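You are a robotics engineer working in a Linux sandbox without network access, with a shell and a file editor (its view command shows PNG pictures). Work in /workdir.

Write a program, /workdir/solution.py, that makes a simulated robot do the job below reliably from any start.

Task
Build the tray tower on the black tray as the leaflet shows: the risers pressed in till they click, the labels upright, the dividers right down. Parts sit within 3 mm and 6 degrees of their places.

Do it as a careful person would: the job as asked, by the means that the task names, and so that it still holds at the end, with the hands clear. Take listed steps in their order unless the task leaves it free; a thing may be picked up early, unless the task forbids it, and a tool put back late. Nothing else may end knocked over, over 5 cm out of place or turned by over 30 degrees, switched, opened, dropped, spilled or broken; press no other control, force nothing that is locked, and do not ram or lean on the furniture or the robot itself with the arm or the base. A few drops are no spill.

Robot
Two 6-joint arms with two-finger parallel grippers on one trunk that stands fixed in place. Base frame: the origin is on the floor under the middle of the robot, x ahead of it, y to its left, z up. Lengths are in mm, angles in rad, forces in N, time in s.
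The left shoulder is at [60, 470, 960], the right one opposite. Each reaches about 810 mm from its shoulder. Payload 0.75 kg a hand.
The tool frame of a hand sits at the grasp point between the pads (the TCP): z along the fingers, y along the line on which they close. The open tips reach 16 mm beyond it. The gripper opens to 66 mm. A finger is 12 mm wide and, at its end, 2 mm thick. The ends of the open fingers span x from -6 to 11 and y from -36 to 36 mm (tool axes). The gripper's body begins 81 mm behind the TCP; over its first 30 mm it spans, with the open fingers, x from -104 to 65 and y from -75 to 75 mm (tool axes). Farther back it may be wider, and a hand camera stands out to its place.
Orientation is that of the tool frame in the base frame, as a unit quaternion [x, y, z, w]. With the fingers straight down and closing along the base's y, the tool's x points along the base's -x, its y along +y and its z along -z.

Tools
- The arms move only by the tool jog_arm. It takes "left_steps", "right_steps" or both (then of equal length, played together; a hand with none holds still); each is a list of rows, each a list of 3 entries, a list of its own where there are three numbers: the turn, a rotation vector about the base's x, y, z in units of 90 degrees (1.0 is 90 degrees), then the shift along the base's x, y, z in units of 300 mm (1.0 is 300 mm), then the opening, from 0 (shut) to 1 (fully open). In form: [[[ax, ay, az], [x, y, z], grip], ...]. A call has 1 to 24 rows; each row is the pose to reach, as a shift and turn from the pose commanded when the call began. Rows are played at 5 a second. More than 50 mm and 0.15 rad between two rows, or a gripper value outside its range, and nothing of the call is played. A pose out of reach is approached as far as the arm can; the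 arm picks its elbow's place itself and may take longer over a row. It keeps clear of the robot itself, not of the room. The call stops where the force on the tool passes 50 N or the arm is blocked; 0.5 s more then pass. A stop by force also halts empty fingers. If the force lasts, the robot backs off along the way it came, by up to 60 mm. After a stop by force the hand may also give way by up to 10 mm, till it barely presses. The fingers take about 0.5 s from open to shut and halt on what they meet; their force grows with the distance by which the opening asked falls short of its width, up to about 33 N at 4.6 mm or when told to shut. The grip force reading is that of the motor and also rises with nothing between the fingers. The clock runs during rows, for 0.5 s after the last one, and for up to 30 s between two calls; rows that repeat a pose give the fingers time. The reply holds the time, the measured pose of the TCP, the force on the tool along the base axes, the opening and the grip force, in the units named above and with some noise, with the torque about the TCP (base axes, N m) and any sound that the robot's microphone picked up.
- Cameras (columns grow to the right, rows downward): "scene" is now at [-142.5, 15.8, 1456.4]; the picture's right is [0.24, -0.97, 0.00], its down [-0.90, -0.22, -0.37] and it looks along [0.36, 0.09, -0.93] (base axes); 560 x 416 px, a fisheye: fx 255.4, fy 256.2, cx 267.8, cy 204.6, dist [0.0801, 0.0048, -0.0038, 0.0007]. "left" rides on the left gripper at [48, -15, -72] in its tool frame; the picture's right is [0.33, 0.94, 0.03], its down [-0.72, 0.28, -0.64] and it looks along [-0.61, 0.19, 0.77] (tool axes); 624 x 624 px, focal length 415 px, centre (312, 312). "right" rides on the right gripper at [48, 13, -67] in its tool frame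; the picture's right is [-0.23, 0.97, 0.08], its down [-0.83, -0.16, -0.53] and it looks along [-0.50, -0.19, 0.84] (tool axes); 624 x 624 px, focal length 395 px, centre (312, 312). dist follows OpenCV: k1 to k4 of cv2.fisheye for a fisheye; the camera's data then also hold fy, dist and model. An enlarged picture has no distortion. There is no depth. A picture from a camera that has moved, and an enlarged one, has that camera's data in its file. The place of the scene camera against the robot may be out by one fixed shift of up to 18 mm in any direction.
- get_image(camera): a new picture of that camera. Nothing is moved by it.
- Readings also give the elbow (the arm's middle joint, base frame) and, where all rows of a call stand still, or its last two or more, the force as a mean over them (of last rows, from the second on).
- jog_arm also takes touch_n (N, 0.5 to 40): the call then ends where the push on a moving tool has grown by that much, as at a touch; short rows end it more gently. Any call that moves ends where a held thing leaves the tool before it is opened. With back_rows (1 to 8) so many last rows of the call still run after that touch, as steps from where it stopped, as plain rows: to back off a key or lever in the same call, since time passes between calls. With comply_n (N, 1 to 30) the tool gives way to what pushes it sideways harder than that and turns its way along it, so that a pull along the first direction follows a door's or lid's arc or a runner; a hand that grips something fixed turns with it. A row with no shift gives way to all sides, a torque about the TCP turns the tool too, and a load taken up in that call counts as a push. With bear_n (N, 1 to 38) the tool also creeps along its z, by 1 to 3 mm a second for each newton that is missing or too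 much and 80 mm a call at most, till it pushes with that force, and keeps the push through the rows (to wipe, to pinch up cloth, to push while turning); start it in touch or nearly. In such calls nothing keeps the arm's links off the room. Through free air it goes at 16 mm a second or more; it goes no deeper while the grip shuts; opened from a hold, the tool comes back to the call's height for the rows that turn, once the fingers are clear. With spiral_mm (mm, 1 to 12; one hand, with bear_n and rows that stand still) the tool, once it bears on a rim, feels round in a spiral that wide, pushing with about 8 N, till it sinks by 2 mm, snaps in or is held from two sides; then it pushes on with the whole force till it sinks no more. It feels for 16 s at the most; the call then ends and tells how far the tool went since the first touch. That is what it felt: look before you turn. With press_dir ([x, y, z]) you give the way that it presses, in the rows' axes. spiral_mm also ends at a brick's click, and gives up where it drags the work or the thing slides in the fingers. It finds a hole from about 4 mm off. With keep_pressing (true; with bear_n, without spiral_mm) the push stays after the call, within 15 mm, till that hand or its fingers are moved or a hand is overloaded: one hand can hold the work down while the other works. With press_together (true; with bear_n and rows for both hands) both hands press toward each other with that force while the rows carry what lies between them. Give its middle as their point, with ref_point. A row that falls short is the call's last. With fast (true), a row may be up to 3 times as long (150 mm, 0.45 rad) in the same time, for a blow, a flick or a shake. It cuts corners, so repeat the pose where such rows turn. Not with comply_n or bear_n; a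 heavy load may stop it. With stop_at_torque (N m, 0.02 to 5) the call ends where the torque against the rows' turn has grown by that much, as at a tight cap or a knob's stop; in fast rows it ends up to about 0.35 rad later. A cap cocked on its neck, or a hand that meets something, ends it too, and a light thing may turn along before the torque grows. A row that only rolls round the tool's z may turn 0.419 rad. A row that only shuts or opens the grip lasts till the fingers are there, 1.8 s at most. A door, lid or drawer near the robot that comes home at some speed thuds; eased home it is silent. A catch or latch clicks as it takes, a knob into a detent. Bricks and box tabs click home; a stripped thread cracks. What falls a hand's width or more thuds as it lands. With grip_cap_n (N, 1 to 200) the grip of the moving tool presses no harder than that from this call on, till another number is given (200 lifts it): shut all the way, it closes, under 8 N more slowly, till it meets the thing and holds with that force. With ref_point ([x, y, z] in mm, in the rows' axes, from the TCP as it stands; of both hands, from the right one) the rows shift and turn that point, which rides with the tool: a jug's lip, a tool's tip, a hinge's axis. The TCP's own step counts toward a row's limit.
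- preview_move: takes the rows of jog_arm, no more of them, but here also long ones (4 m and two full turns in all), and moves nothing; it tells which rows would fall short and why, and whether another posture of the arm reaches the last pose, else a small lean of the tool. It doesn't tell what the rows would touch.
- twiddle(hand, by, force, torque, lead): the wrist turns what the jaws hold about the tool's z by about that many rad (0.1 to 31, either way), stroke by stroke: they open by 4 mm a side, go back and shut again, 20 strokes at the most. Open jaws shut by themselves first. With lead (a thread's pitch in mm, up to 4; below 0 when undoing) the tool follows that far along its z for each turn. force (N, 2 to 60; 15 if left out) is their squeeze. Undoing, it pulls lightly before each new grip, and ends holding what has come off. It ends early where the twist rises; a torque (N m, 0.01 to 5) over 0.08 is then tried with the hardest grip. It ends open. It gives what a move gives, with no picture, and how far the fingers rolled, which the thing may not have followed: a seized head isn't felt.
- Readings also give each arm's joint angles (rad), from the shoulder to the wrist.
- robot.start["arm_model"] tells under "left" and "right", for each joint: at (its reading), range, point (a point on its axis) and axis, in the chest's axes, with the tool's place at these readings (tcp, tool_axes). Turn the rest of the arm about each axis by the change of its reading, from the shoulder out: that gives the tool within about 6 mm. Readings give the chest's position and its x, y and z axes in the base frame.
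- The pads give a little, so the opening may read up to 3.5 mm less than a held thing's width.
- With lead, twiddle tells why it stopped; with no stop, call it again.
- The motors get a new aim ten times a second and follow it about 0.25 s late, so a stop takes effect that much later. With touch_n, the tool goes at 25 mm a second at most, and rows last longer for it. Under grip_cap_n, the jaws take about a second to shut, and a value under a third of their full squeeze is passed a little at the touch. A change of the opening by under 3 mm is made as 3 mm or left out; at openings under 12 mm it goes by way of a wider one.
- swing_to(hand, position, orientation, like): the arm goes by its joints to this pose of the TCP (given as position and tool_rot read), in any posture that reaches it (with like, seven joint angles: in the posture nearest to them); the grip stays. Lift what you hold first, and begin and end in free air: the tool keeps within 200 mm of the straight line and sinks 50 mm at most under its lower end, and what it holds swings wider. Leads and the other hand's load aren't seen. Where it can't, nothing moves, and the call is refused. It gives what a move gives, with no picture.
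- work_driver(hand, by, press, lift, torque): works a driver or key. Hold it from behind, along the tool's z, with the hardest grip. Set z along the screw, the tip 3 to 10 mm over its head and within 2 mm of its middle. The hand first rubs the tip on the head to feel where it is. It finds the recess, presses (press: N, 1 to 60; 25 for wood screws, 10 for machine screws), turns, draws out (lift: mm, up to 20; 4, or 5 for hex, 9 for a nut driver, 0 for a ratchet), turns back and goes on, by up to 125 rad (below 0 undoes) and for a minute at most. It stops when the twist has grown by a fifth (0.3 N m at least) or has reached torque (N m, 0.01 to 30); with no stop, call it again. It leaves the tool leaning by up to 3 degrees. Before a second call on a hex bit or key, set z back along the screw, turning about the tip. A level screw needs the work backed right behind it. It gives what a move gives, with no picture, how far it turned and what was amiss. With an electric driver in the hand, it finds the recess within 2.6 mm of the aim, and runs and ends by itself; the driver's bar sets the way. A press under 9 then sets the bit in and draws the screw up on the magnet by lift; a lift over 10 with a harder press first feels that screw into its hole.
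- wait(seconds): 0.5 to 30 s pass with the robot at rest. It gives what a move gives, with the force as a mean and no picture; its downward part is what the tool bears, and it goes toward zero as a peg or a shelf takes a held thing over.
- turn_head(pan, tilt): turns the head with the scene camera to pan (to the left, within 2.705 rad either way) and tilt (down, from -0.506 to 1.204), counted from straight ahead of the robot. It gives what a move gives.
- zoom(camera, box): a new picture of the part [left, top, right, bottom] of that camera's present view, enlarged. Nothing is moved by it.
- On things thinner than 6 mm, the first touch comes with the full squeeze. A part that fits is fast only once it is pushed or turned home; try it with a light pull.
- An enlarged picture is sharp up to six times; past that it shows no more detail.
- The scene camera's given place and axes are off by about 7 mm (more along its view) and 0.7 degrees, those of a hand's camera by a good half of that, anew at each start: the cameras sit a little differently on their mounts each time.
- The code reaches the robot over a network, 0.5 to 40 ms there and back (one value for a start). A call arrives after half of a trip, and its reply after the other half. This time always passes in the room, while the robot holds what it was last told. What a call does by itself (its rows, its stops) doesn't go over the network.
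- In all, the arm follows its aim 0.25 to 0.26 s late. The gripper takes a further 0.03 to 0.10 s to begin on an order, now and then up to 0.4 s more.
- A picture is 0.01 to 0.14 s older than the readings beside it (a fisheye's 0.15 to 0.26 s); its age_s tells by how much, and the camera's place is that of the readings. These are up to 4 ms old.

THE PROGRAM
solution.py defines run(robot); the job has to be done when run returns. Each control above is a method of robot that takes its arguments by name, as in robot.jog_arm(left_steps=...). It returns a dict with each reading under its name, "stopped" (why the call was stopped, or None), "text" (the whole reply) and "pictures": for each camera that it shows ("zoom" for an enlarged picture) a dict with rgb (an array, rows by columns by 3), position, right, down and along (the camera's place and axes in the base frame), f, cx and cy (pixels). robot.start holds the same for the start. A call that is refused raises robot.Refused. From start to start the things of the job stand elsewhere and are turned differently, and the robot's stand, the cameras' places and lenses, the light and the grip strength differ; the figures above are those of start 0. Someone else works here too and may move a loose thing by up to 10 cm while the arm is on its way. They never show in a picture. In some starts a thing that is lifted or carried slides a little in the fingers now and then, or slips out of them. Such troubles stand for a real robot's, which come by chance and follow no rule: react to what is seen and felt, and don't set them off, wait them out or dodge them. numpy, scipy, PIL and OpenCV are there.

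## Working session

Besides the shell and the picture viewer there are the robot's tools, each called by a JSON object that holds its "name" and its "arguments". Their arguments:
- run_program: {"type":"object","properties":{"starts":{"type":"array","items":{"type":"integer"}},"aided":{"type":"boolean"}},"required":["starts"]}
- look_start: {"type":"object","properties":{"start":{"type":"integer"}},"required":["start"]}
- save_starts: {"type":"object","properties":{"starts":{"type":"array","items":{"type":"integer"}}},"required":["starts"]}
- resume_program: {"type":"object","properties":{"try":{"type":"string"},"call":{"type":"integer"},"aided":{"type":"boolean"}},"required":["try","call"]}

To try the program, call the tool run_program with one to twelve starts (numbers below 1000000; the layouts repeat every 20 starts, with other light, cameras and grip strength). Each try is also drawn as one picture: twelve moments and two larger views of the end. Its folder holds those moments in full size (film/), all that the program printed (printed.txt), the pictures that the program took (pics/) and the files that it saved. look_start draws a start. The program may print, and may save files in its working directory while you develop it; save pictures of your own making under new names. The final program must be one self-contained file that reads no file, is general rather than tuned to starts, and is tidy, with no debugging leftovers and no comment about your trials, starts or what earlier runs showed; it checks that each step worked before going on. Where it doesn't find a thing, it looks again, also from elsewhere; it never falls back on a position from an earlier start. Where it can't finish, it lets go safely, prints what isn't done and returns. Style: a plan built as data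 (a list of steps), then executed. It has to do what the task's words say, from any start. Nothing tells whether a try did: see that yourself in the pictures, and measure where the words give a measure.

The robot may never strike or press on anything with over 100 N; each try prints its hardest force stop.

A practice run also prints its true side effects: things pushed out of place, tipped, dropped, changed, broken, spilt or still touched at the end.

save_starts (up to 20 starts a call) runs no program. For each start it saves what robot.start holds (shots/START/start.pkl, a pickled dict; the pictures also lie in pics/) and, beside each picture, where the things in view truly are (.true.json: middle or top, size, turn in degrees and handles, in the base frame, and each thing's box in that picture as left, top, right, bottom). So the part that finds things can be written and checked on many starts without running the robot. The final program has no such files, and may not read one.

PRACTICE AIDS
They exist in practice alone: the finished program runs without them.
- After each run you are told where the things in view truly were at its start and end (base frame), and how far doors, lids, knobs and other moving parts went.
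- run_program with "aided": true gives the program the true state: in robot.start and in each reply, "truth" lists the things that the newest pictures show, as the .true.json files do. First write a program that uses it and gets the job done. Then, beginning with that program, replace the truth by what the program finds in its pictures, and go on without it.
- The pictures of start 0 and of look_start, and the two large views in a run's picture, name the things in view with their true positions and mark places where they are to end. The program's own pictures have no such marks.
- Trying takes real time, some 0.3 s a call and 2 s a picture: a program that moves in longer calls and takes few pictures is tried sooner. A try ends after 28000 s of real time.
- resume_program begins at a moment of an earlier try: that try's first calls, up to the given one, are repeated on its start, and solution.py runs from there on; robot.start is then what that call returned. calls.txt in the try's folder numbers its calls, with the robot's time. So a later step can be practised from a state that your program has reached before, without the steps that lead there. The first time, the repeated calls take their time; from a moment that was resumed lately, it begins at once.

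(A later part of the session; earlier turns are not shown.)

```bash
cd /workdir && cat src/f_arm.py src/g_kit.py
```

```text
# ---------------------------------------------------------------------------
# The arms and the cameras
# ---------------------------------------------------------------------------

FULL_OPENING = 66.0
FINGERS, FINGER_EDGES, PALM = [finger(1), finger(-1)], [finger_edges(1), finger_edges(-1)], palm()
LIMBS = [limb(45, 150, 330), limb(36, -30, 300)]


class Trouble(Exception):
    """Something went otherwise than planned."""


class Stopped(Trouble):
    """The robot has cut a move short."""


class Arm:
    STICTION = np.array([2.2, 13.5, 7.0, 1.7, 3.0, 2.2]) / 1000     # how far a joint trails its aim
    STIFFNESS = np.array([89.0, 210.0, 370.0, 80.0, 90.0, 35.0]) * 1000
    PLAY = all_round(0.45, 0.14)

    def __init__(self, robot, world, name):
        self.robot, self.world, self.name, self.reply = robot, world, name, robot.start
        self.side = 1 if name == "left" else -1
        self.chain = Chain(robot.start["arm_model"][name], np.array(robot.start["chest position"]))
        self.aim, self.opening = self.chain.inverse(self.reading()), FULL_OPENING
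        self.held, self.grasp, self.exit, self.clicked = None, None, None, False
        self.base = Node(world, None, pose())
        self.base.loosen(doubt(6, 4, 3, 0.3, 0.3, 0.1), self.chain.shoulder)
        self.joints = Joints(world, self.base, self.chain, self.aim)
        self.hand = Node(world, self.joints, pose(), self.PLAY, PALM)
        self.fingers = [Node(world, self.hand, pose(), shape=shape) for shape in FINGERS]
        self.mount = Node(world, self.hand, pose(), all_round(3.5, 0.25))
        self.camera = Node(world, self.mount, pose())
        self.limbs = [Node(world, self.base, pose(), shape=shape) for shape in LIMBS]
        self.limits = self.chain.limits.copy()
        self.limits[[2, 4], 0] = self.chain.crank + 0.15, 0.15       # a straight elbow or wrist can't be steered
        self.note(robot.start)

    def read(self, what):
        return np.array(self.reply[f"{self.name}_{what}"])

    def reading(self):
        return pose(Rotation.from_quat(self.read("tool_rot")).as_matrix(), self.read("position"))

    @property
    def angles(self):
        return self.joints.angles

    def note(self, reply):
        """Takes in new readings. What was learnt of the hand's play fades as the arm moves on."""
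        self.reply = reply
        angles = self.chain.inverse(self.reading())
        kept = np.exp(-norm(angles - self.angles) / 0.6)
        self.joints.angles = angles
        self.joints.correct(np.zeros(6))
        self.hand.local = nudged(pose(), kept * twist_to(self.hand.local, pose()))
        self.world.covariance[self.hand.span] *= kept
        self.world.covariance[:, self.hand.span] *= kept
        self.hand.loosen(self.PLAY * np.sqrt(1 - kept ** 2))
        for node, side in zip(self.fingers, (1, -1)):
            node.local = shift(y=side * self.read("grip_width") / 2)
        for node, frame in zip(self.limbs, self.chain.limbs(angles + self.joints.offsets)):
            node.local = frame

    def strain(self, angles, leeway=0.0):
        """How awkward postures are; endless beyond the joints' limits."""
        spare = np.minimum(angles - self.limits[:, 0], self.limits[:, 1] - angles)
        cost = 5 * (np.maximum((0.3, 0.3, 0.7, 0.4, 0.5, 0.4) - spare, 0) ** 2).sum(-1)
        return np.where(spare.min(-1) > 0.08 - leeway, cost + 0.12 * angles[..., 3] ** 2 + 0.02 * angles[..., 5] ** 2, np.inf)

    def tool_at(self, angles):
        return self.base.frame() @ self.chain.forward(angles + self.joints.offsets)[0] @ self.hand.local

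    def solve(self, tool):
        """The joint readings at which the tool truly has that pose."""
        return self.chain.inverse(inv(self.base.frame()) @ tool @ inv(self.hand.local)) - self.joints.offsets

    def drawn_in(self, tool, rise, back):
        """The joint readings for a pose so much higher and nearer to the shoulder."""
        return self.solve(shift(*rise * Z - back * unit((tool[:3, 3] - self.chain.shoulder) * (1, 1, 0))) @ tool)

    def send(self, aims):
        """Plays aims for the joints, one to a row."""
        for first in range(0, len(aims), 24):
            start, batch = self.chain.forward(self.aim)[0], aims[first:first + 24]
            twists = [twist_to(self.chain.forward(aim)[0], start) for aim in batch]
            rows = [[(t[3:] / (90 * DEG)).tolist(), (t[:3] / 300).tolist(), self.opening / FULL_OPENING]
                    for t in twists]
            try:
                self.note(self.robot.jog_arm(**{f"{self.name}_steps": rows}))
            except self.robot.Refused as refusal:
                raise Trouble(f"a move of the {self.name} arm was refused: {refusal}") from refusal
            self.aim = self.angles if self.reply["stopped"] else batch[-1]
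            self.clicked |= "heard: snap" in self.reply["text"]
            self.check_hold()
            if self.reply["stopped"]:
                raise Stopped(f"the {self.name} arm was stopped: {self.reply['stopped']}")

    def check_hold(self):
        if self.held and not self.feels_part():
            part, self.held = self.held, None
            part.lose()
            raise Trouble(f"the {part.name} has slipped out of the fingers")

    def ramp(self, start, end, stride):
        """Aims from one to another, with the tool going at most a stride of mm to a row."""
        steps = [self.chain.jacobian(start + share * (end - start)) @ (end - start) for share in (0, 0.25, 0.5, 0.75, 1)]
        rows = max(max(norm(step[:3]) / stride, norm(step[3:]) / min(0.13, stride / 150)) for step in steps)
        return list(np.linspace(start, end, int(rows) + 2)[1:])

    def follow(self, path, stride=35.0, rest=1):
        """Goes through free air by way of joint angles, leading each joint by its stiction."""
        aims, last, lead = [self.aim], self.angles, np.clip(self.aim - self.angles, -self.STICTION, self.STICTION)
        for angles in path:
            before, last = last, angles
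            lead = np.where(abs(angles - before) > 0.0008, np.sign(angles - before) * self.STICTION, lead)
            aims += self.ramp(aims[-1], angles + lead, stride)
        self.send(aims[1:] + aims[-1:] * rest)
        dragged = (self.angles - before) * np.sign(lead) > 0.002
        self.aim = self.angles + np.where(dragged, lead, np.clip(self.aim - self.angles, -self.STICTION, self.STICTION))

    def glide(self, tool, stride=12.0, rest=1):
        """Goes straight to a pose nearby."""
        start = self.hand.frame()
        twist = twist_to(tool, start)
        shares = np.linspace(0, 1, int(norm(twist[:3]) / 15) + 2)[1:]
        self.follow([self.solve(nudged(start, share * twist)) for share in shares], stride, rest)

    def settle(self, tool, points, tolerance):
        """Moves toward a pose till the given points of the tool are within a tolerance."""
        for _ in range(3):
            if norm((carry(self.hand.frame(), points) - carry(tool, points)) * (1, 1, 0.5), axis=-1).max() > tolerance:
                self.follow([self.solve(tool)], 10.0)

    def bear(self, tool, trim, force):
        """Aims for a pose with a trim, and so far beyond it that the soft joints push down there with a force."""
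        angles = self.solve(shift(*trim) @ tool)
        lead = np.clip((self.solve(shift(z=-1 - force / 8) @ tool) - self.angles) / 0.001, -1, 1) * self.STICTION
        wrench = np.r_[-Z, np.cross(tool[:3, :3] @ PINCH, -Z)] * force
        aim = angles + lead + self.chain.jacobian(angles + self.joints.offsets).T @ wrench / self.STIFFNESS
        self.send(self.ramp(self.aim, aim, 6.0))

    def miss(self, tool):
        return carry(self.hand.frame(), PINCH) - carry(tool, PINCH)

    def press(self, tool, limit, beyond=0.0, sway=0 * X, detour=lambda height: 0 * X):
        """Pushes down to a pose or some mm beyond, harder where it sticks, up to a force or a click.

        Where it sticks well short of the pose, it also sways from side to side, ever wider.
        """
        force, trim, step, stalls, height = 0.0, np.zeros(3), 3.0, 0, self.miss(tool)[2]
        with suppress(Stopped):
            while height > 1 - beyond and not self.clicked:
                swaying = sway.any() and height > 3
                aside = detour(height) + swaying * sway * max(stalls - 1, 0) * (-1) ** stalls
                self.bear(shift(*aside + max(height - step, -beyond - 1) * Z) @ tool, trim, force)
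                miss = self.miss(tool) - detour(height)
                gained, height = height - miss[2], min(height, miss[2])
                stalls = stalls + 1 if gained < 0.8 else 0
                if stalls > 1 + 4 * swaying and force >= limit:
                    break
                trim = np.clip(trim - 0.5 * miss * (1, 1, 0), -3 - force / 3, 3 + force / 3)
                force = np.clip(force + (2.2 + force / 16 if stalls else (step - gained) / 2), 0, limit)
                step = np.clip(2 * gained, 1.0, 4.0)
        if stalls or beyond:
            self.send(self.ramp(self.aim, self.angles, 15.0))

    def grip(self, opening):
        self.opening = float(opening)
        self.send([self.aim] * 3)

    def feels_part(self):
        return self.grasp.width * 0.6 - 0.8 < self.read("grip_width") < self.grasp.width * 1.2 + 3

    def take(self, part):
        """Notes that the part is now centred between the shut fingers."""
        local = inv(self.hand.frame()) @ part.frame()
        spots = carry(part.sized(local), part.kind.turns[:, :3, :3] @ self.grasp.point)
        part.put(self.hand, shift(y=-min(spots - PINCH, key=norm)[1]) @ local, doubt())
        part.loosen(doubt(1, 0.4, 1, 3, 2, 1), PINCH)
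        self.held, self.exit, part.shape, part.clicked = part, None, part.kind.shape, False

    def withdraw(self):
        """Leaves a tight place by the way that was noted on entering it; fingers that carry nothing open first."""
        if self.opening == 0 and not self.held:
            self.grip(self.grasp.opening)
        if self.exit is not None:
            self.glide(self.exit, 8.0 if self.held else 12.0)
            self.exit = None

    def shoot(self):
        view = View(self.robot.get_image(camera=self.name)["pictures"][self.name])
        self.camera.local = inv(self.reading()) @ view.stated
        return view, self.camera

    def find_fingers(self):
        """Learns from a picture of the fingers where the camera sits on the hand."""
        for node, shape in zip(self.fingers, FINGER_EDGES):
            node.shape = shape
            node.put(self.hand, node.local, doubt(0.1, 0.2, 0.1))
        look = Look(self.world, [self.shoot()], self.fingers, hiding=[])
        if look.fit.support > 0.55:
            look.accept()
        for node, shape in zip(self.fingers, FINGERS):
            node.shape = shape
        return look.fit.support > 0.55


class Head:
    def __init__(self, robot, world):
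        self.robot = robot
        robot.turn_head(pan=0.0, tilt=0.85)
        self.lens = robot.get_image(camera="scene")["pictures"]["scene"]
        self.stated = View(self.lens).stated
        self.camera = Node(world, None, self.stated, all_round(11, 0.6))

    def shoot(self, points, margin=6):
        """An enlarged picture that holds these points of the room."""
        x, y, z = carry(inv(self.camera.frame()), points).T
        angle = np.arctan2(np.hypot(x, y), z)
        radius = angle * np.polyval(np.r_[self.lens["dist"][::-1], 1], angle ** 2) / np.hypot(x, y)
        pixels = np.c_[self.lens["cx"] + self.lens["f"] * radius * x, self.lens["cy"] + self.lens["fy"] * radius * y]
        size = np.array(self.lens["rgb"].shape[1::-1])
        half = np.clip(np.ptp(pixels, axis=0).max() / 2 + margin, 42, size.min() / 2 - 1)
        middle = np.clip((pixels.min(0) + pixels.max(0)) / 2, half, size - half)
        box = [int(edge) for edge in np.r_[middle - half, middle + half]]
        return View(self.robot.zoom(camera="scene", box=box)["pictures"]["zoom"]), self.camera


# ---------------------------------------------------------------------------
# The kinds of parts, and the ways to hold them
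# ---------------------------------------------------------------------------

class Grasp:
    """Fingers on a point of a part, closing along y of the given axes and tilted from their z about it."""
    LEEWAY = 0.0

    def __init__(self, point, tilt, flip, width, cost=0.0, seats=True, axes=pose(), pad=PINCH):
        self.point, self.pad, self.width, self.seats = np.array(point, float), pad, width, seats
        self.rotation = (axes @ turn(Y, np.pi - tilt * DEG) @ turn(Z, np.pi * flip))[:3, :3]
        self.cost = cost + (tilt / 80) ** 2
        self.opening = width + 13

    def frame(self, scale):
        return pose(self.rotation, self.point * scale - self.rotation @ self.pad)


class PresentGrasp(Grasp):
    """The grasp that an arm truly has on its part, for which some mm less room have to do."""
    LEEWAY = 2.5

    def __init__(self, arm):
        grip = inv(arm.held.local)
        super().__init__(carry(grip, PINCH) / arm.held.scale, 0, 0, arm.grasp.width, seats=arm.grasp.seats)
        self.rotation = grip[:3, :3]


def tray_grasps(offsets, width):
    return [Grasp((x, side * (HALF_WIDTH - width / 2), 13), tilt, flip, width, (tilt / 45) ** 2)
            for x, side, tilt, flip in product(offsets, (-1, 1), range(-50, 51, 10), (0, 1))]


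def plate_grasps(offsets):
    return [Grasp((x, 0, PLATE_HEIGHT - 5), tilt, flip, 2 * PLATE_HALF, abs(x) / 60)
            for x, tilt, flip in product(offsets, range(-60, 61, 10), (0, 1))]


def riser_grasps():
    return [Grasp((0, 0, z), tilt, flip, 2 * RISER_RADIUS, cost)
            for (z, cost), tilt, flip in product(((54, 0), (31, 0.4)), range(0, 71, 7), (0, 1))]


def pin_grasps():
    """On a riser's upper pin, with the fingers' lowest corner just over the shoulder."""
    return [Grasp((tilt / 8 - 5, 0, UPPER_SHOULDER + 2.7), tilt, flip, 2 * PIN_RADIUS, pad=corner)
            for tilt, (flip, corner) in product(range(0, 71, 7), enumerate([(8, 0, 15.8), (-2.1, 0, 15.4)]))]


class Kind:
    """A part looks the same in so many turns about z, and its foot is entry over its place when it meets its seat.

    The forces are those with which it is set on the seat's rim, pushed in, and pressed home by one of the presses.
    In its holder its foot is raised over the table, and sunk so deep in the holder.
    """

    def __init__(self, name, shape, turns, entry=0.0, forces=(), grasps=(), presses=(), raised=0.0, sunk=0.0):
        self.name, self.shape, self.entry, self.forces = name, shape, entry, forces
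        self.turns = np.array([turn(Z, 2 * np.pi * k / turns) for k in range(turns)])
        self.grasps, self.presses, self.raised, self.stored = grasps, presses, raised, shape.above(sunk)
        self.dip = 3.0 if shape.high[1] == PLATE_HALF else 0.0      # by how much one corner goes ahead


BLACK_TRAY, BLUE_TRAY = (Kind(f"{colour} tray", memo_tray(colour), 1, RISER_LENGTH - UPPER_SHOULDER, (7, 8, 14),
                              tray_grasps([2], WALL), tray_grasps([-60, 60], WALL)) for colour in ("black", "blue"))
PEN_TRAY = Kind("pen tray", pen_tray(), 2, RISER_LENGTH - UPPER_SHOULDER, (7, 8, 14),
                tray_grasps([0], WALL + 5.15), tray_grasps([-28, 28], WALL))
GREEN_LABEL, RED_LABEL = (Kind(f"{colour} label", plate(colour, 60), 2, 14.5, (4, 5, 7),
                               plate_grasps([0, -18, 18]), plate_grasps([0]), 6.0, 8.0) for colour in ("green", "red"))
LONG_DIVIDER = Kind("long divider", plate("teal", 228.5, NOTCHES, (0, 14)), 2, PLATE_HEIGHT, (4, 6, 12),
                    plate_grasps([-14, 14, -40, 40]), plate_grasps([-80, -28, 28, 80]), 5.0, 9.0)
SHORT_DIVIDER = Kind("short divider", plate("orange", 168.5, [0], (14, PLATE_HEIGHT)), 2, PLATE_HEIGHT, (4, 6, 12),
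                     plate_grasps([-16, 16, -36, 36]), plate_grasps([-55, -20, 20, 55]), 5.0, 9.0)
RISER = Kind("riser", riser(), 24, LOWER_SHOULDER, (6, 28, 34), riser_grasps(), pin_grasps(), 7.8, 17.0)
RACK = Kind("rack", block(160, 66, RACK_HEIGHT), 2)

TRAYS = [BLUE_TRAY, BLACK_TRAY, PEN_TRAY]
KIT = [*TRAYS, LONG_DIVIDER, *[SHORT_DIVIDER] * 3, GREEN_LABEL, RED_LABEL, RACK, *[RISER] * 8]


class Seat(namedtuple("Seat", "base local")):
    """A part's place on a tray or the table."""

    def frame(self):
        return self.base.frame() @ pose(self.local[:3, :3], self.local[:3, 3] * self.base.scale)

    def with_base(self, part):
        return [part] + [self.base] * isinstance(self.base, Thing)

    def nearest(self, part):
        """The place, in that one of the part's look-alike turns which is nearest to its present one."""
        return max(self.frame() @ part.kind.turns, key=lambda frame: frame[:3, 0] @ part.frame()[:3, 0])

    def misfit(self, part, points):
        return carry(part.sized(), points) - carry(part.sized(self.nearest(part)), points)

    def rise(self, part):
        return self.misfit(part, part.shape.corners)[:, 2].max()

    def has_entered(self, part):
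        return self.rise(part) < part.kind.entry - 4 + part.kind.dip / 2 and norm(self.misfit(part, (0, 0, 0))[:2]) < 3.5

    def is_home(self, part, presses):
        """Whether a part is right down; the more presses it has had, the more a small rise is put down to the eye."""
        if part.kind is RISER:
            return part.clicked or presses > 2 and self.rise(part) < 0.8
        return self.rise(part) < 1 + 0.4 * presses

    def keep(self, part):
        part.attach(self.base, all_round(0.3, 0.3 / part.shape.radius / DEG))
        part.fitted = True
```

```bash
cd /workdir && cat src/h_bench.py src/i_plan.py
```

```text
# ---------------------------------------------------------------------------
# Finding the things on the table with the scene camera
# ---------------------------------------------------------------------------

Rest = namedtuple("Rest", "support height attitudes")
Guess = namedtuple("Guess", "score support frame")


def on_level(shot, pixels, z):
    """Where the rays of these pixels pass a height."""
    view, camera = shot
    eye = camera.frame()
    rays = view.rays(pixels) @ eye[:3, :3].T
    return eye[:3, 3] + rays * (z - eye[2, 3]) / np.minimum(rays[:, 2:], -0.01)


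def pixels_of(shot, points):
    return shot[0].project(carry(inv(shot[1].frame()), points))


def owners(shot, bodies, pixels):
    """For each pixel the index of the body that it shows, -1 for none."""
    frames = [inv(shot[1].frame()) @ body.sized() for body in bodies]
    return first_hits(shot[0], [body.shape for body in bodies], frames, pixels)[1]


def around(point, reach):
    return point + reach * np.array([X, -X, Y, -Y, Z / 2])


class Bench:
    AREA = np.array([[180.0, -720.0], [900.0, 720.0]])      # the part of the table that the arms can reach

    def __init__(self, robot, world):
        self.world, self.head = world, Head(robot, world)
        self.table = Node(world, None, shift(z=750), doubt(z=12), Shape("").box(0, 1200, -999, 999, -99, 0).finish())
        self.trunk = Node(world, None, pose(), shape=trunk())
        self.leaflet, self.clutter = Node(world, None, pose()), Node(world, None, pose())
        self.things = [Thing(world, kind) for kind in KIT]
        self.tower, = self.all(BLACK_TRAY)
        self.labels = self.colour = None
        self.tiles, self.shots = [], []

    def all(self, kind):
        return [thing for thing in self.things if thing.kind is kind]

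    def obstacles(self):
        return [node for node in (self.table, self.trunk, self.leaflet, self.clutter) if node.shape] + self.world.bodies()

    def level(self):
        return self.table.frame()[2, 3]

    def look_through(self, tiles):
        """Takes these shots for the searches to come, and notes the table's colour in them."""
        self.tiles, self.shots = tiles, [tile for tile in tiles if tile[1] is not self.head.camera]
        grid = list(product(range(250, 650, 10), range(-600, 700, 10), [self.level()]))
        colours = np.concatenate([View.sample(tile[0].soft, pixels_of(tile, grid))[tile[0].inside(pixels_of(tile, grid))]
                                  for tile in tiles[:2]])
        self.colour = np.median(colours[colours.sum(1) >= np.median(colours.sum(1))], axis=0)

    def close_up(self, points):
        """An enlarged picture that holds the points; one of this survey serves again."""
        for shot in self.shots:
            if shot[0].inside(pixels_of(shot, points), 6).all():
                return shot
        self.shots.append(self.head.shoot(points))
        self.shots.sort(key=lambda shot: -shot[0].focal)
        return max(self.shots, key=lambda shot: shot[0].inside(pixels_of(shot, points), 6).sum())

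    def guesses(self, shot, thing, rest, allowed):
        """The poses at rest in which the thing's outline best meets the picture's edges."""
        view, eye, shape = shot[0], inv(shot[1].frame()), thing.shape
        pixels = np.argwhere(view.mask(shape.material, self.colour))[:, ::-1]
        stride = max(1, int(np.clip(shape.radius / 20, 1.5, 8) * view.focal / 900))
        pixels = pixels[(pixels % stride == 0).all(1)]
        middles = np.array([carry(thing.sized(attitude), shape.middle) for attitude in rest.attitudes])
        places = on_level(shot, pixels, carry(rest.support.sized(), rest.height * Z)[2] + middles[0, 2])
        keep = ((places[:, :2] > self.AREA[0]) & (places[:, :2] < self.AREA[1])).all(1) & allowed(places)
        if self.leaflet.shape:
            keep &= (carry(inv(self.leaflet.local), places)[:, 0] < 0) | (owners(shot, [self.leaflet], pixels) < 0)
        alike = [body for body in self.world.bodies() if body.shape.material == shape.material and body is not thing]
        for aside in (-2, 0, 2) if alike else ():
            keep &= owners(shot, alike, pixels + (aside, 0)) < 0
        places, found = places[keep], []
        cells = np.round((places[:, :2] - places[:1, :2]) / 400) @ (1, 10)
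        for cell, (attitude, middle) in product(np.unique(cells), zip(rest.attitudes, middles)):
            origins = places[cells == cell] - middle
            frame = eye @ thing.sized(shift(*origins.mean(0)) @ attitude)
            sight = Sight(view, [shape], lambda _: [frame], 1)
            sight.select(None, 150)
            if len(sight.rows) > 10 and view.inside(view.project(carry(frame, shape.corners))).mean() > 0.7:
                scores = sight.closeness(sight.shifted((origins - origins.mean(0)) @ eye[:3, :3].T), stride / 2 + 1)
                found += [Guess(scores[i] / sight.weight.sum(), rest.support, shift(*origins[i]) @ attitude)
                          for i in np.argsort(-scores)[:12]]
        return found

    def best_guesses(self, shots, thing, rests, allowed, apart, count):
        """The best few guesses that lie some mm apart."""
        guesses = [guess for shot, rest in product(shots, rests) for guess in self.guesses(shot, thing, rest, allowed)]
        best = []
        for guess in sorted(guesses, key=lambda guess: -guess.score):
            if len(best) < count and all(norm((guess.frame - other.frame) * (40, 40, 40, 1)) > apart for other in best):
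                best.append(guess)
        return best

    def merit(self, look, shot):
        """The share of a fitted thing's edges that show and are not the edges of another known thing."""
        if not look.fit.sights:
            return 0.0
        sight, eye = look.fit.sights[0], shot[1].frame()[:3, 3]
        others = [carry(body.sized(), body.shape.contour(carry(inv(body.sized()), eye))[:, :3])
                  for body in self.things if body.parent and body not in look.things]
        fresh = KDTree(pixels_of(shot, np.concatenate(others))).query(sight.pixels)[0] > 2 if others else True
        return sight.weight @ (sight.found & fresh) / (sight.weight @ np.where(fresh | ~sight.found, 1, 0.5) + 15)

    def try_guesses(self, shot, thing, guesses, least=0.6):
        """Fits the thing from each guess and keeps the best fit, if it is a good one."""
        before, best = self.world.snapshot(), None
        root, slack = self.tower if thing.fitted else thing, 2 + thing.shape.radius / 40
        for guess in guesses:
            root.attach(guess.support, flat(500, min(8.0, 1.6 * slack / thing.shape.radius / DEG)),
                        guess.frame @ inv(thing.frame()) @ root.frame())
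            Look.spot(shot[1], thing, slack)
            Look(self.world, [shot], [thing]).follow()
            look = Look(self.world, [shot], [thing], tries=0)
            look.accept()
            merit = self.merit(look, shot)
            if merit > least:
                best, least = self.world.snapshot(), merit
            self.world.restore(before)
        self.world.restore(best or before)
        return best is not None

    def search_near(self, thing, rests, spot, reach, allowed=None, least=0.6):
        shot = self.close_up(around(spot, reach + thing.shape.radius))
        allowed = allowed or (lambda places: norm((places - spot)[:, :2], axis=1) < reach)
        apart = max(8.0, np.median(thing.shape.high - thing.shape.low) / 4)
        return self.try_guesses(shot, thing, self.best_guesses([shot], thing, rests, allowed, apart, 5), least)

    def search(self, thing, rests):
        for guess in self.best_guesses(self.tiles, thing, rests, lambda _: True, 130, 5):
            if self.search_near(thing, rests, carry(thing.sized(guess.frame), thing.shape.middle), 30):
                return True
        return False

    @staticmethod
    def headings(kind, whole=False):
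        span = 2 * np.pi / (1 if whole else len(kind.turns))
        return [turn(Z, yaw) for yaw in np.arange(0, span - 0.01, min(15 * DEG, 14 / kind.shape.radius))]

    def search_rack(self, riser):
        rack, = self.all(RACK)
        if not rack.parent:
            return False
        shot = self.close_up(around(rack.middle() + 30 * Z, 115))
        taken = [other.frame()[:3, 3] for other in self.all(RISER) if other.parent] + [np.zeros(3)]
        feet = carry(rack.sized(), [(x, y, RISER.raised) for x, y in RACK_HOLES])
        for foot in sorted(feet, key=norm):
            if norm(taken - foot, axis=1).min() > 12 and self.try_guesses(shot, riser, [Guess(1, self.table, shift(*foot))], 0.5):
                return True
        return self.search_near(riser, [Rest(self.table, RISER.raised, [pose()])], rack.middle() + 30 * Z, 77,
                                lambda places: rack.shape.distance(carry(inv(rack.sized()), places) * (1, 1, 0)) < 20, 0.4)

    def find_again(self, thing, support):
        shot = self.close_up(around(thing.middle(), thing.shape.radius + 30))
        return self.try_guesses(shot, thing, [Guess(1, support, thing.frame())], 0.5)

    def find(self, thing):
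        """Looks for a lost thing where it was last, then wherever it may stand."""
        if thing.last_support and self.find_again(thing, thing.last_support):
            return True
        kind, thing.shape = thing.kind, thing.kind.stored
        if kind is RISER:
            return self.search_rack(thing)
        return self.search(thing, [Rest(self.table, kind.raised, self.headings(kind))])

    def find_tower(self):
        """Looks for the tower by its top tray."""
        top = [self.tower] + [thing for thing in self.things if thing.kind in TRAYS and thing.fitted]
        top = max(top, key=lambda tray: tray.middle()[2])
        attitudes = [turn(Z, yaw * DEG) @ pose(top.frame()[:3, :3]) for yaw in range(-40, 41, 5)]
        rest = Rest(self.table, top.frame()[2, 3] - self.level(), attitudes)
        return self.find_again(top, self.table) or self.search_near(top, [rest], top.middle(), 130, least=0.5)

    def patches(self, view, material):
        _, _, stats, centres = cv2.connectedComponentsWithStats(view.mask(material, self.colour))
        return centres[1:][stats[1:, cv2.CC_STAT_AREA] > 12]

    def read_leaflet(self):
        """Finds the leaflet by its drawings of the two labels and the blue tray; the upper label comes first."""
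        shot, record = self.tiles[0], 12.0
        drawn = np.array([on_leaflet(158.8, 224.3), on_leaflet(58.2, 136.1), on_leaflet(359.5, 227.0)])
        outline = (drawn - drawn.mean(0)) @ (1, 1j, 0)
        for labels in permutations((GREEN_LABEL, RED_LABEL)):
            patches = [self.patches(shot[0], kind.shape.material) for kind in (*labels, BLUE_TRAY)]
            for *pixels, size in product(*patches, np.arange(0.8, 1.3, 0.005)):
                points = on_level(shot, np.array(pixels), self.level() + size * drawn[:, 2:])
                seen = (points - points.mean(0)) @ (1, 1j, 0)
                yaw = np.angle(np.vdot(outline, seen))
                miss = norm(seen - size * np.exp(1j * yaw) * outline)
                if miss < record and abs(yaw) < 45 * DEG:
                    record, self.labels, self.leaflet.shape = miss, labels, leaflet(size)
                    self.leaflet.local = shift(*points.mean(0)) @ turn(Z, yaw) @ shift(*-size * drawn.mean(0))

    def find_clutter(self):
        """Puts a post over each wooden foot that is not the kit's."""
        shape, found = Shape(""), [thing for thing in self.things if thing.parent]
        for tile in self.tiles[1:]:
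            mask = cv2.morphologyEx(tile[0].mask("wood", self.colour), cv2.MORPH_OPEN, np.ones((3, 3)))
            count, blobs = cv2.connectedComponents(mask)
            for k in range(1, count):
                points = on_level(tile, np.argwhere(blobs == k)[:, ::-1], self.level() + 8)
                (x0, y0, _), (x1, y1, _) = points.min(0) - 4, points.max(0) + 4
                apart = all(thing.shape.distance(carry(inv(thing.sized()), points)).min() > 4 + 3 * thing.kind.raised
                            for thing in found)
                if apart and len(points) > 30 and max(x1 - x0, y1 - y0) < 150 and 200 < x1 < 900:
                    shape.box(x0, x1, y0, y1, self.level(), self.level() + 68)
        self.clutter.shape = shape.finish() if shape.solids else None

    def missing(self):
        return [thing for thing in self.things if not thing.parent]

    def survey(self):
        """Finds all that stands on the table, from pictures of its middle, its left and its right."""
        self.look_through([self.head.shoot(list(product((300, 850), sides, [self.level()])))
                           for sides in ((-430, 430), (100, 800), (-720, -100))])
        if self.tower.parent:
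            self.find_tower()
        else:
            self.read_leaflet()
        for thing in self.things:
            if thing.parent is self.table and thing is not self.tower:
                thing.lose()
            if not thing.parent:
                self.find(thing)
        for thing in self.missing():
            self.find(thing)
        self.find_clutter()


# ---------------------------------------------------------------------------
# Where an arm has room, and which grasps take a part to its place
# ---------------------------------------------------------------------------

HOVER = 45.0

Stance = namedtuple("Stance", "cost frame")
Hold = namedtuple("Hold", "arm grasp")
NO_STANCE = Stance(np.inf, None)


def hand_shapes(tool, opening):
    """The shapes of a hand, each with its frame and the mm that it must keep off things."""
    return [(PALM, tool, 3.0)] + [(shape, tool @ shift(y=side * opening / 2), 0.0) for shape, side in zip(FINGERS, (1, -1))]


class Room:
    """Shapes at frames, for asking how near an arm would come to them."""
    SIGHT = 15.0

    def __init__(self, placed):
        self.points = np.concatenate([carry(frame, shape.wires) for shape, frame in placed if shape.radius < 600])
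        self.planes = np.concatenate([shape.planes @ inv(frame) * norm(frame[:, 0]) for shape, frame in placed])
        self.counts = np.concatenate([shape.counts for shape, _ in placed])

    def gap(self, shape, frame):
        points = carry(inv(frame), self.points[abs(self.points[:, 1] - carry(frame, shape.middle)[1]) < shape.radius + 25])
        points = points[((points > shape.low - self.SIGHT) & (points < shape.high + self.SIGHT)).all(1)]
        return min(distances(carry(frame, shape.corners), self.planes, self.counts).min(),
                   shape.distance(points).min(initial=self.SIGHT))

    def hand_gap(self, tool, opening):
        return min(self.gap(shape, frame) - margin for shape, frame, margin in hand_shapes(tool, opening))

    def arm_gap(self, arm, angles, opening, held=None):
        tool = arm.tool_at(angles)
        gaps = [self.hand_gap(tool, opening)]
        if gaps[0] > 0:
            gaps += [self.gap(shape, frame) - 3 for shape, frame in zip(LIMBS, arm.chain.limbs(angles))]
            gaps += [self.gap(held.shape, held.sized(tool @ held.local))] if held else []
        return min(gaps)

    def stance(self, hold, part, frame, turns):
        """The best of a part's look-alike turns for a hand that comes straight down on it where it has that frame."""
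        arm, grasp = hold
        tools = frame @ turns @ grasp.frame(part.scale)
        postures = arm.solve(np.stack([shift(z=height) @ tools for height in (0, HOVER / 3, HOVER)], 1))
        strains, best = arm.strain(postures, grasp.LEEWAY / 40).mean(1), NO_STANCE
        for k in np.argsort(strains):
            if strains[k] >= best.cost - 0.05:
                break
            gaps = (self.arm_gap(arm, angles, grasp.opening) + grasp.LEEWAY for angles in postures[k])
            gap = next(gaps)
            if gap > 0 and strains[k] + max(0, 5 - gap) / 10 < best.cost and min(gaps) > 0:
                best = Stance(strains[k] + max(0, 5 - gap) / 10, turns[k])
        return best

    def passable(self, arm, start, end, ends):
        """Whether the arm has room to spare from one posture to another; near the ends of its way, less will do."""
        postures = arm.ramp(start, end, 18.0)
        for k in np.random.default_rng(0).permutation(len(postures)):
            spare = min(11.0, norm(arm.tool_at(postures[k])[:3, 3] - ends, axis=1).min() / 3 - 6)
            if self.arm_gap(arm, postures[k], arm.opening, arm.held) < spare:
                return False
        return True

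    def way(self, arm, goal):
        """Postures that lead to the goal: straight, or by way of one or two that are higher and drawn in."""
        tools = [arm.hand.frame(), arm.tool_at(goal)]
        ends, random = np.array(tools)[:, :3, 3], np.random.default_rng(0)
        ways = [[]]
        for rise, back in sorted(product((0, 35, 70, 110, 160, 220), (0, 50, 110, 180)), key=sum)[1:]:
            first, last = (arm.drawn_in(tool, rise, back) for tool in tools)
            ways += [[first], [last], [arm.drawn_in(arm.tool_at((arm.angles + goal) / 2), rise, back)], [first, last]]
        for _ in range(150):
            rises, backs = random.uniform(0, 220, 3), random.uniform(-30, (100, 250, 100))
            middle = arm.drawn_in(arm.tool_at(arm.angles + random.uniform(0, 1, 6) * (goal - arm.angles)), rises[1], backs[1])
            ways.append([arm.drawn_in(tools[0], rises[0], backs[0]), middle, arm.drawn_in(tools[1], rises[2], backs[2])])
        for way in ways:
            if all(np.isfinite(arm.strain(via)) for via in way) and all(
                    self.passable(arm, *leg, ends) for leg in zip([arm.angles] + way, way + [goal])):
                return way + [goal]
        raise Trouble(f"the {arm.name} arm finds no free way")


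class Planner:
    HANDOVER = 2.0

    def __init__(self, bench, arms):
        self.bench, self.world, self.arms = bench, bench.world, arms
        self.matches = {}

    def room(self, *absent):
        """The room without the given nodes and all that hangs on them."""
        return Room([(node.shape, node.sized()) for node in self.bench.obstacles()
                     if not set(absent) & set(node.lineage())])

    def still_room(self, *absent):
        return self.room(*[arm.base for arm in self.arms], *absent)

    def worst_strain(self, steps, site):
        """How awkward the most awkward of the steps is with the black tray at a site."""
        frames, scale, worst = {BLACK_TRAY: site}, self.world.scale, 0.0
        for kind, base, local in steps:
            frames[kind] = frames[base] @ pose(local[:3, :3], local[:3, 3] * scale)
            for grasps in (kind.grasps, kind.presses):
                tools = (frames[kind] @ kind.turns)[:, None] @ np.array([grasp.frame(scale) for grasp in grasps])
                strains = [arm.strain(arm.solve(np.array([tools, shift(z=HOVER) @ tools]))).mean(0) for arm in self.arms]
                worst = max(worst, (np.array(strains) + [grasp.cost for grasp in grasps]).min())
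        return worst

    def site(self, steps):
        """Where the black tray has to go for the arms to reach the whole tower; None if it can stay."""
        tray = self.bench.tower
        room, best = self.still_room(tray), Stance(self.worst_strain(steps, tray.frame()) - 0.6, None)
        for x, y, yaw in sorted(product(range(-150, 46, 15), range(-60, 61, 20), range(-20, 21, 10)), key=norm):
            site, cost = shift(x, y) @ tray.frame() @ turn(Z, yaw * DEG), norm((x, y, yaw)) / 70
            if cost + 0.6 < best.cost and room.gap(tray.shape, tray.sized(shift(z=14) @ site)) > 12:
                best = min(best, Stance(cost + self.worst_strain(steps, site), site), key=lambda stance: stance.cost)
        return best.frame

    def pressing(self, part, seat):
        """The best hold and stance for pressing a part home, near where it stands highest."""
        room, best = self.still_room(), (np.inf, None, None)
        turns = part.kind.turns if part.kind is RISER else part.kind.turns[:1]
        costs = {grasp: grasp.cost - seat.misfit(part, grasp.point)[2] / 2 for grasp in part.kind.presses}
        for grasp, arm in product(sorted(costs, key=costs.get), self.arms):
            if costs[grasp] < best[0]:
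                stance = room.stance(Hold(arm, grasp), part, part.frame(), turns)
                if costs[grasp] + stance.cost < best[0]:
                    best = costs[grasp] + stance.cost, Hold(arm, grasp), stance
        if best[1] is None:
            raise Trouble(f"no hand can press the {part.name}")
        return best[1:]

    def match(self, part, given, taken):
        """The turn of the part's look-alike frame that gives two hands the most room on it, and that room."""
        key = (given, taken)
        if key not in self.matches:
            giver = given.frame(part.scale)
            room = Room([(shape, frame) for shape, frame, _ in hand_shapes(giver, given.opening)])
            turns = [pose(), turn(Z, np.pi)][:len(part.kind.turns)]
            spin = min(turns, key=lambda spin: (spin @ taken.frame(part.scale))[:3, 2] @ giver[:3, 2])
            taker = spin @ taken.frame(part.scale)
            gap = room.hand_gap(taker, taken.opening)
            if gap > 0:
                gap = min(gap, room.hand_gap(taker @ shift(z=-20), taken.opening),
                          room.hand_gap(shift(*20 * giver[:3, 2]) @ taker, taken.opening),
                          2 * Room([(part.shape, part.sized(pose()))]).hand_gap(taker, taken.opening))
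            self.matches[key] = spin, gap
        return self.matches[key]

    def meeting(self, room, part, giver, taker):
        """The cost and the giver's pose of the best handover, low over the tower."""
        spin, gap = self.match(part, giver.grasp, taker.grasp)
        if gap < 4 - giver.grasp.LEEWAY:
            return NO_STANCE
        grips = giver.grasp.frame(part.scale), spin @ taker.grasp.frame(part.scale)
        left = giver.arm.side * unit(carry(grips[0], -200 * Z) - carry(grips[1], -200 * Z))
        ahead = unit(np.cross(grips[0][:3, 2] + grips[1][:3, 2], left))
        centred = inv(pose(np.c_[ahead, left, np.cross(ahead, left)], (grips[0] + grips[1])[:3, 3] / 2))
        tower = self.bench.tower.frame()[:3, 3]
        choices = np.array(list(product((-140, -70, 0), (-60, 0, 60), (110, 160, 220, 290), (-20, 0, 20), (0, -20))))
        frames = np.array([shift(tower[0] + x, y, tower[2] + z) @ turn(Z, yaw * DEG) @ turn(Y, pitch * DEG) @ centred
                           for x, y, z, yaw, pitch in choices])
        postures = [np.stack([hold.arm.solve(frames @ grip @ shift(z=-back)) for back in (0, HOVER)], 1)
                    for hold, grip in zip((giver, taker), grips)]
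        costs = (giver.arm.strain(postures[0]) + taker.arm.strain(postures[1])).mean(1) / 2
        costs += (choices[:, 2] - choices[:, 0] + abs(choices[:, 1] - tower[1])) / 600
        for k in np.argsort(costs)[:np.isfinite(costs).sum()]:
            if room.gap(part.shape, part.sized(frames[k])) > 12 and all(
                    room.arm_gap(hold.arm, angles[k, 0], hold.grasp.opening) > 10
                    for hold, angles in zip((giver, taker), postures)):
                return Stance(costs[k] + max(0, 10 - gap) / 10, frames[k] @ grips[0])
        return NO_STANCE

    def route(self, part, place):
        """The cost of taking a part to a place, and the holds, one after another, each with its stance.

        Holds are the nodes of a graph. Its edges get hopeful costs first and are checked as they turn up on
        the cheapest path.
        """
        grasps, turns = list(part.kind.grasps), part.kind.turns
        holds = [Hold(arm, grasp) for arm in self.arms for grasp in grasps]
        holds += [Hold(arm, PresentGrasp(arm)) for arm in self.arms if arm.held is part]
        source, sink, held = len(holds), len(holds) + 1, len(holds) % 2
        room, bare = self.still_room(), self.still_room(part)
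        ends = {source: (room, part.frame()), sink: (bare, place)}

        def hope(hold, end):
            return hold.arm.strain(hold.arm.solve(ends[end][1] @ turns @ hold.grasp.frame(part.scale)), 0.07).min()

        def check(before, after):
            if before == source and held:
                return Stance(0.0, None)
            if before in ends or after in ends:
                space, frame = ends[max(before, after)]
                return space.stance(holds[min(before, after)], part, frame, turns)
            return self.meeting(bare, part, holds[before], holds[after])

        sides, own = np.array([(hold.arm.side, hold.grasp.cost + 0.01) for hold in holds]).T
        fixed = np.full((sink + 1, sink + 1), np.inf)
        fixed[:source, :source] = np.where(sides != sides[:, None], self.HANDOVER + own, np.inf)
        fixed[:source, sink] = [0.01 if hold.grasp.seats else np.inf for hold in holds]
        fixed[source, held * (source - 1):source] = own[held * (source - 1):]
        costs, stances = fixed.copy(), {}
        costs[:source, :source] += 0.5
        costs[:source, sink] += [hope(hold, sink) for hold in holds]
        costs[source, :source] += [0 if held else hope(hold, source) for hold in holds]
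        while True:
            totals, before = dijkstra(costs, indices=source, return_predecessors=True)
            if np.isinf(totals[sink]):
                return np.inf, []
            edges = [(before[sink], sink)]
            while edges[0][0] != source:
                edges.insert(0, (before[edges[0][0]], edges[0][0]))
            edge = next((edge for edge in [edges[-1]] + edges if edge not in stances), None)
            if edge is None:
                return totals[sink], [(holds[min(after, before) if after == sink else after], stances[before, after])
                                      for before, after in edges]
            stances[edge] = check(*edge)
            costs[edge] = fixed[edge] + stances[edge].cost
```

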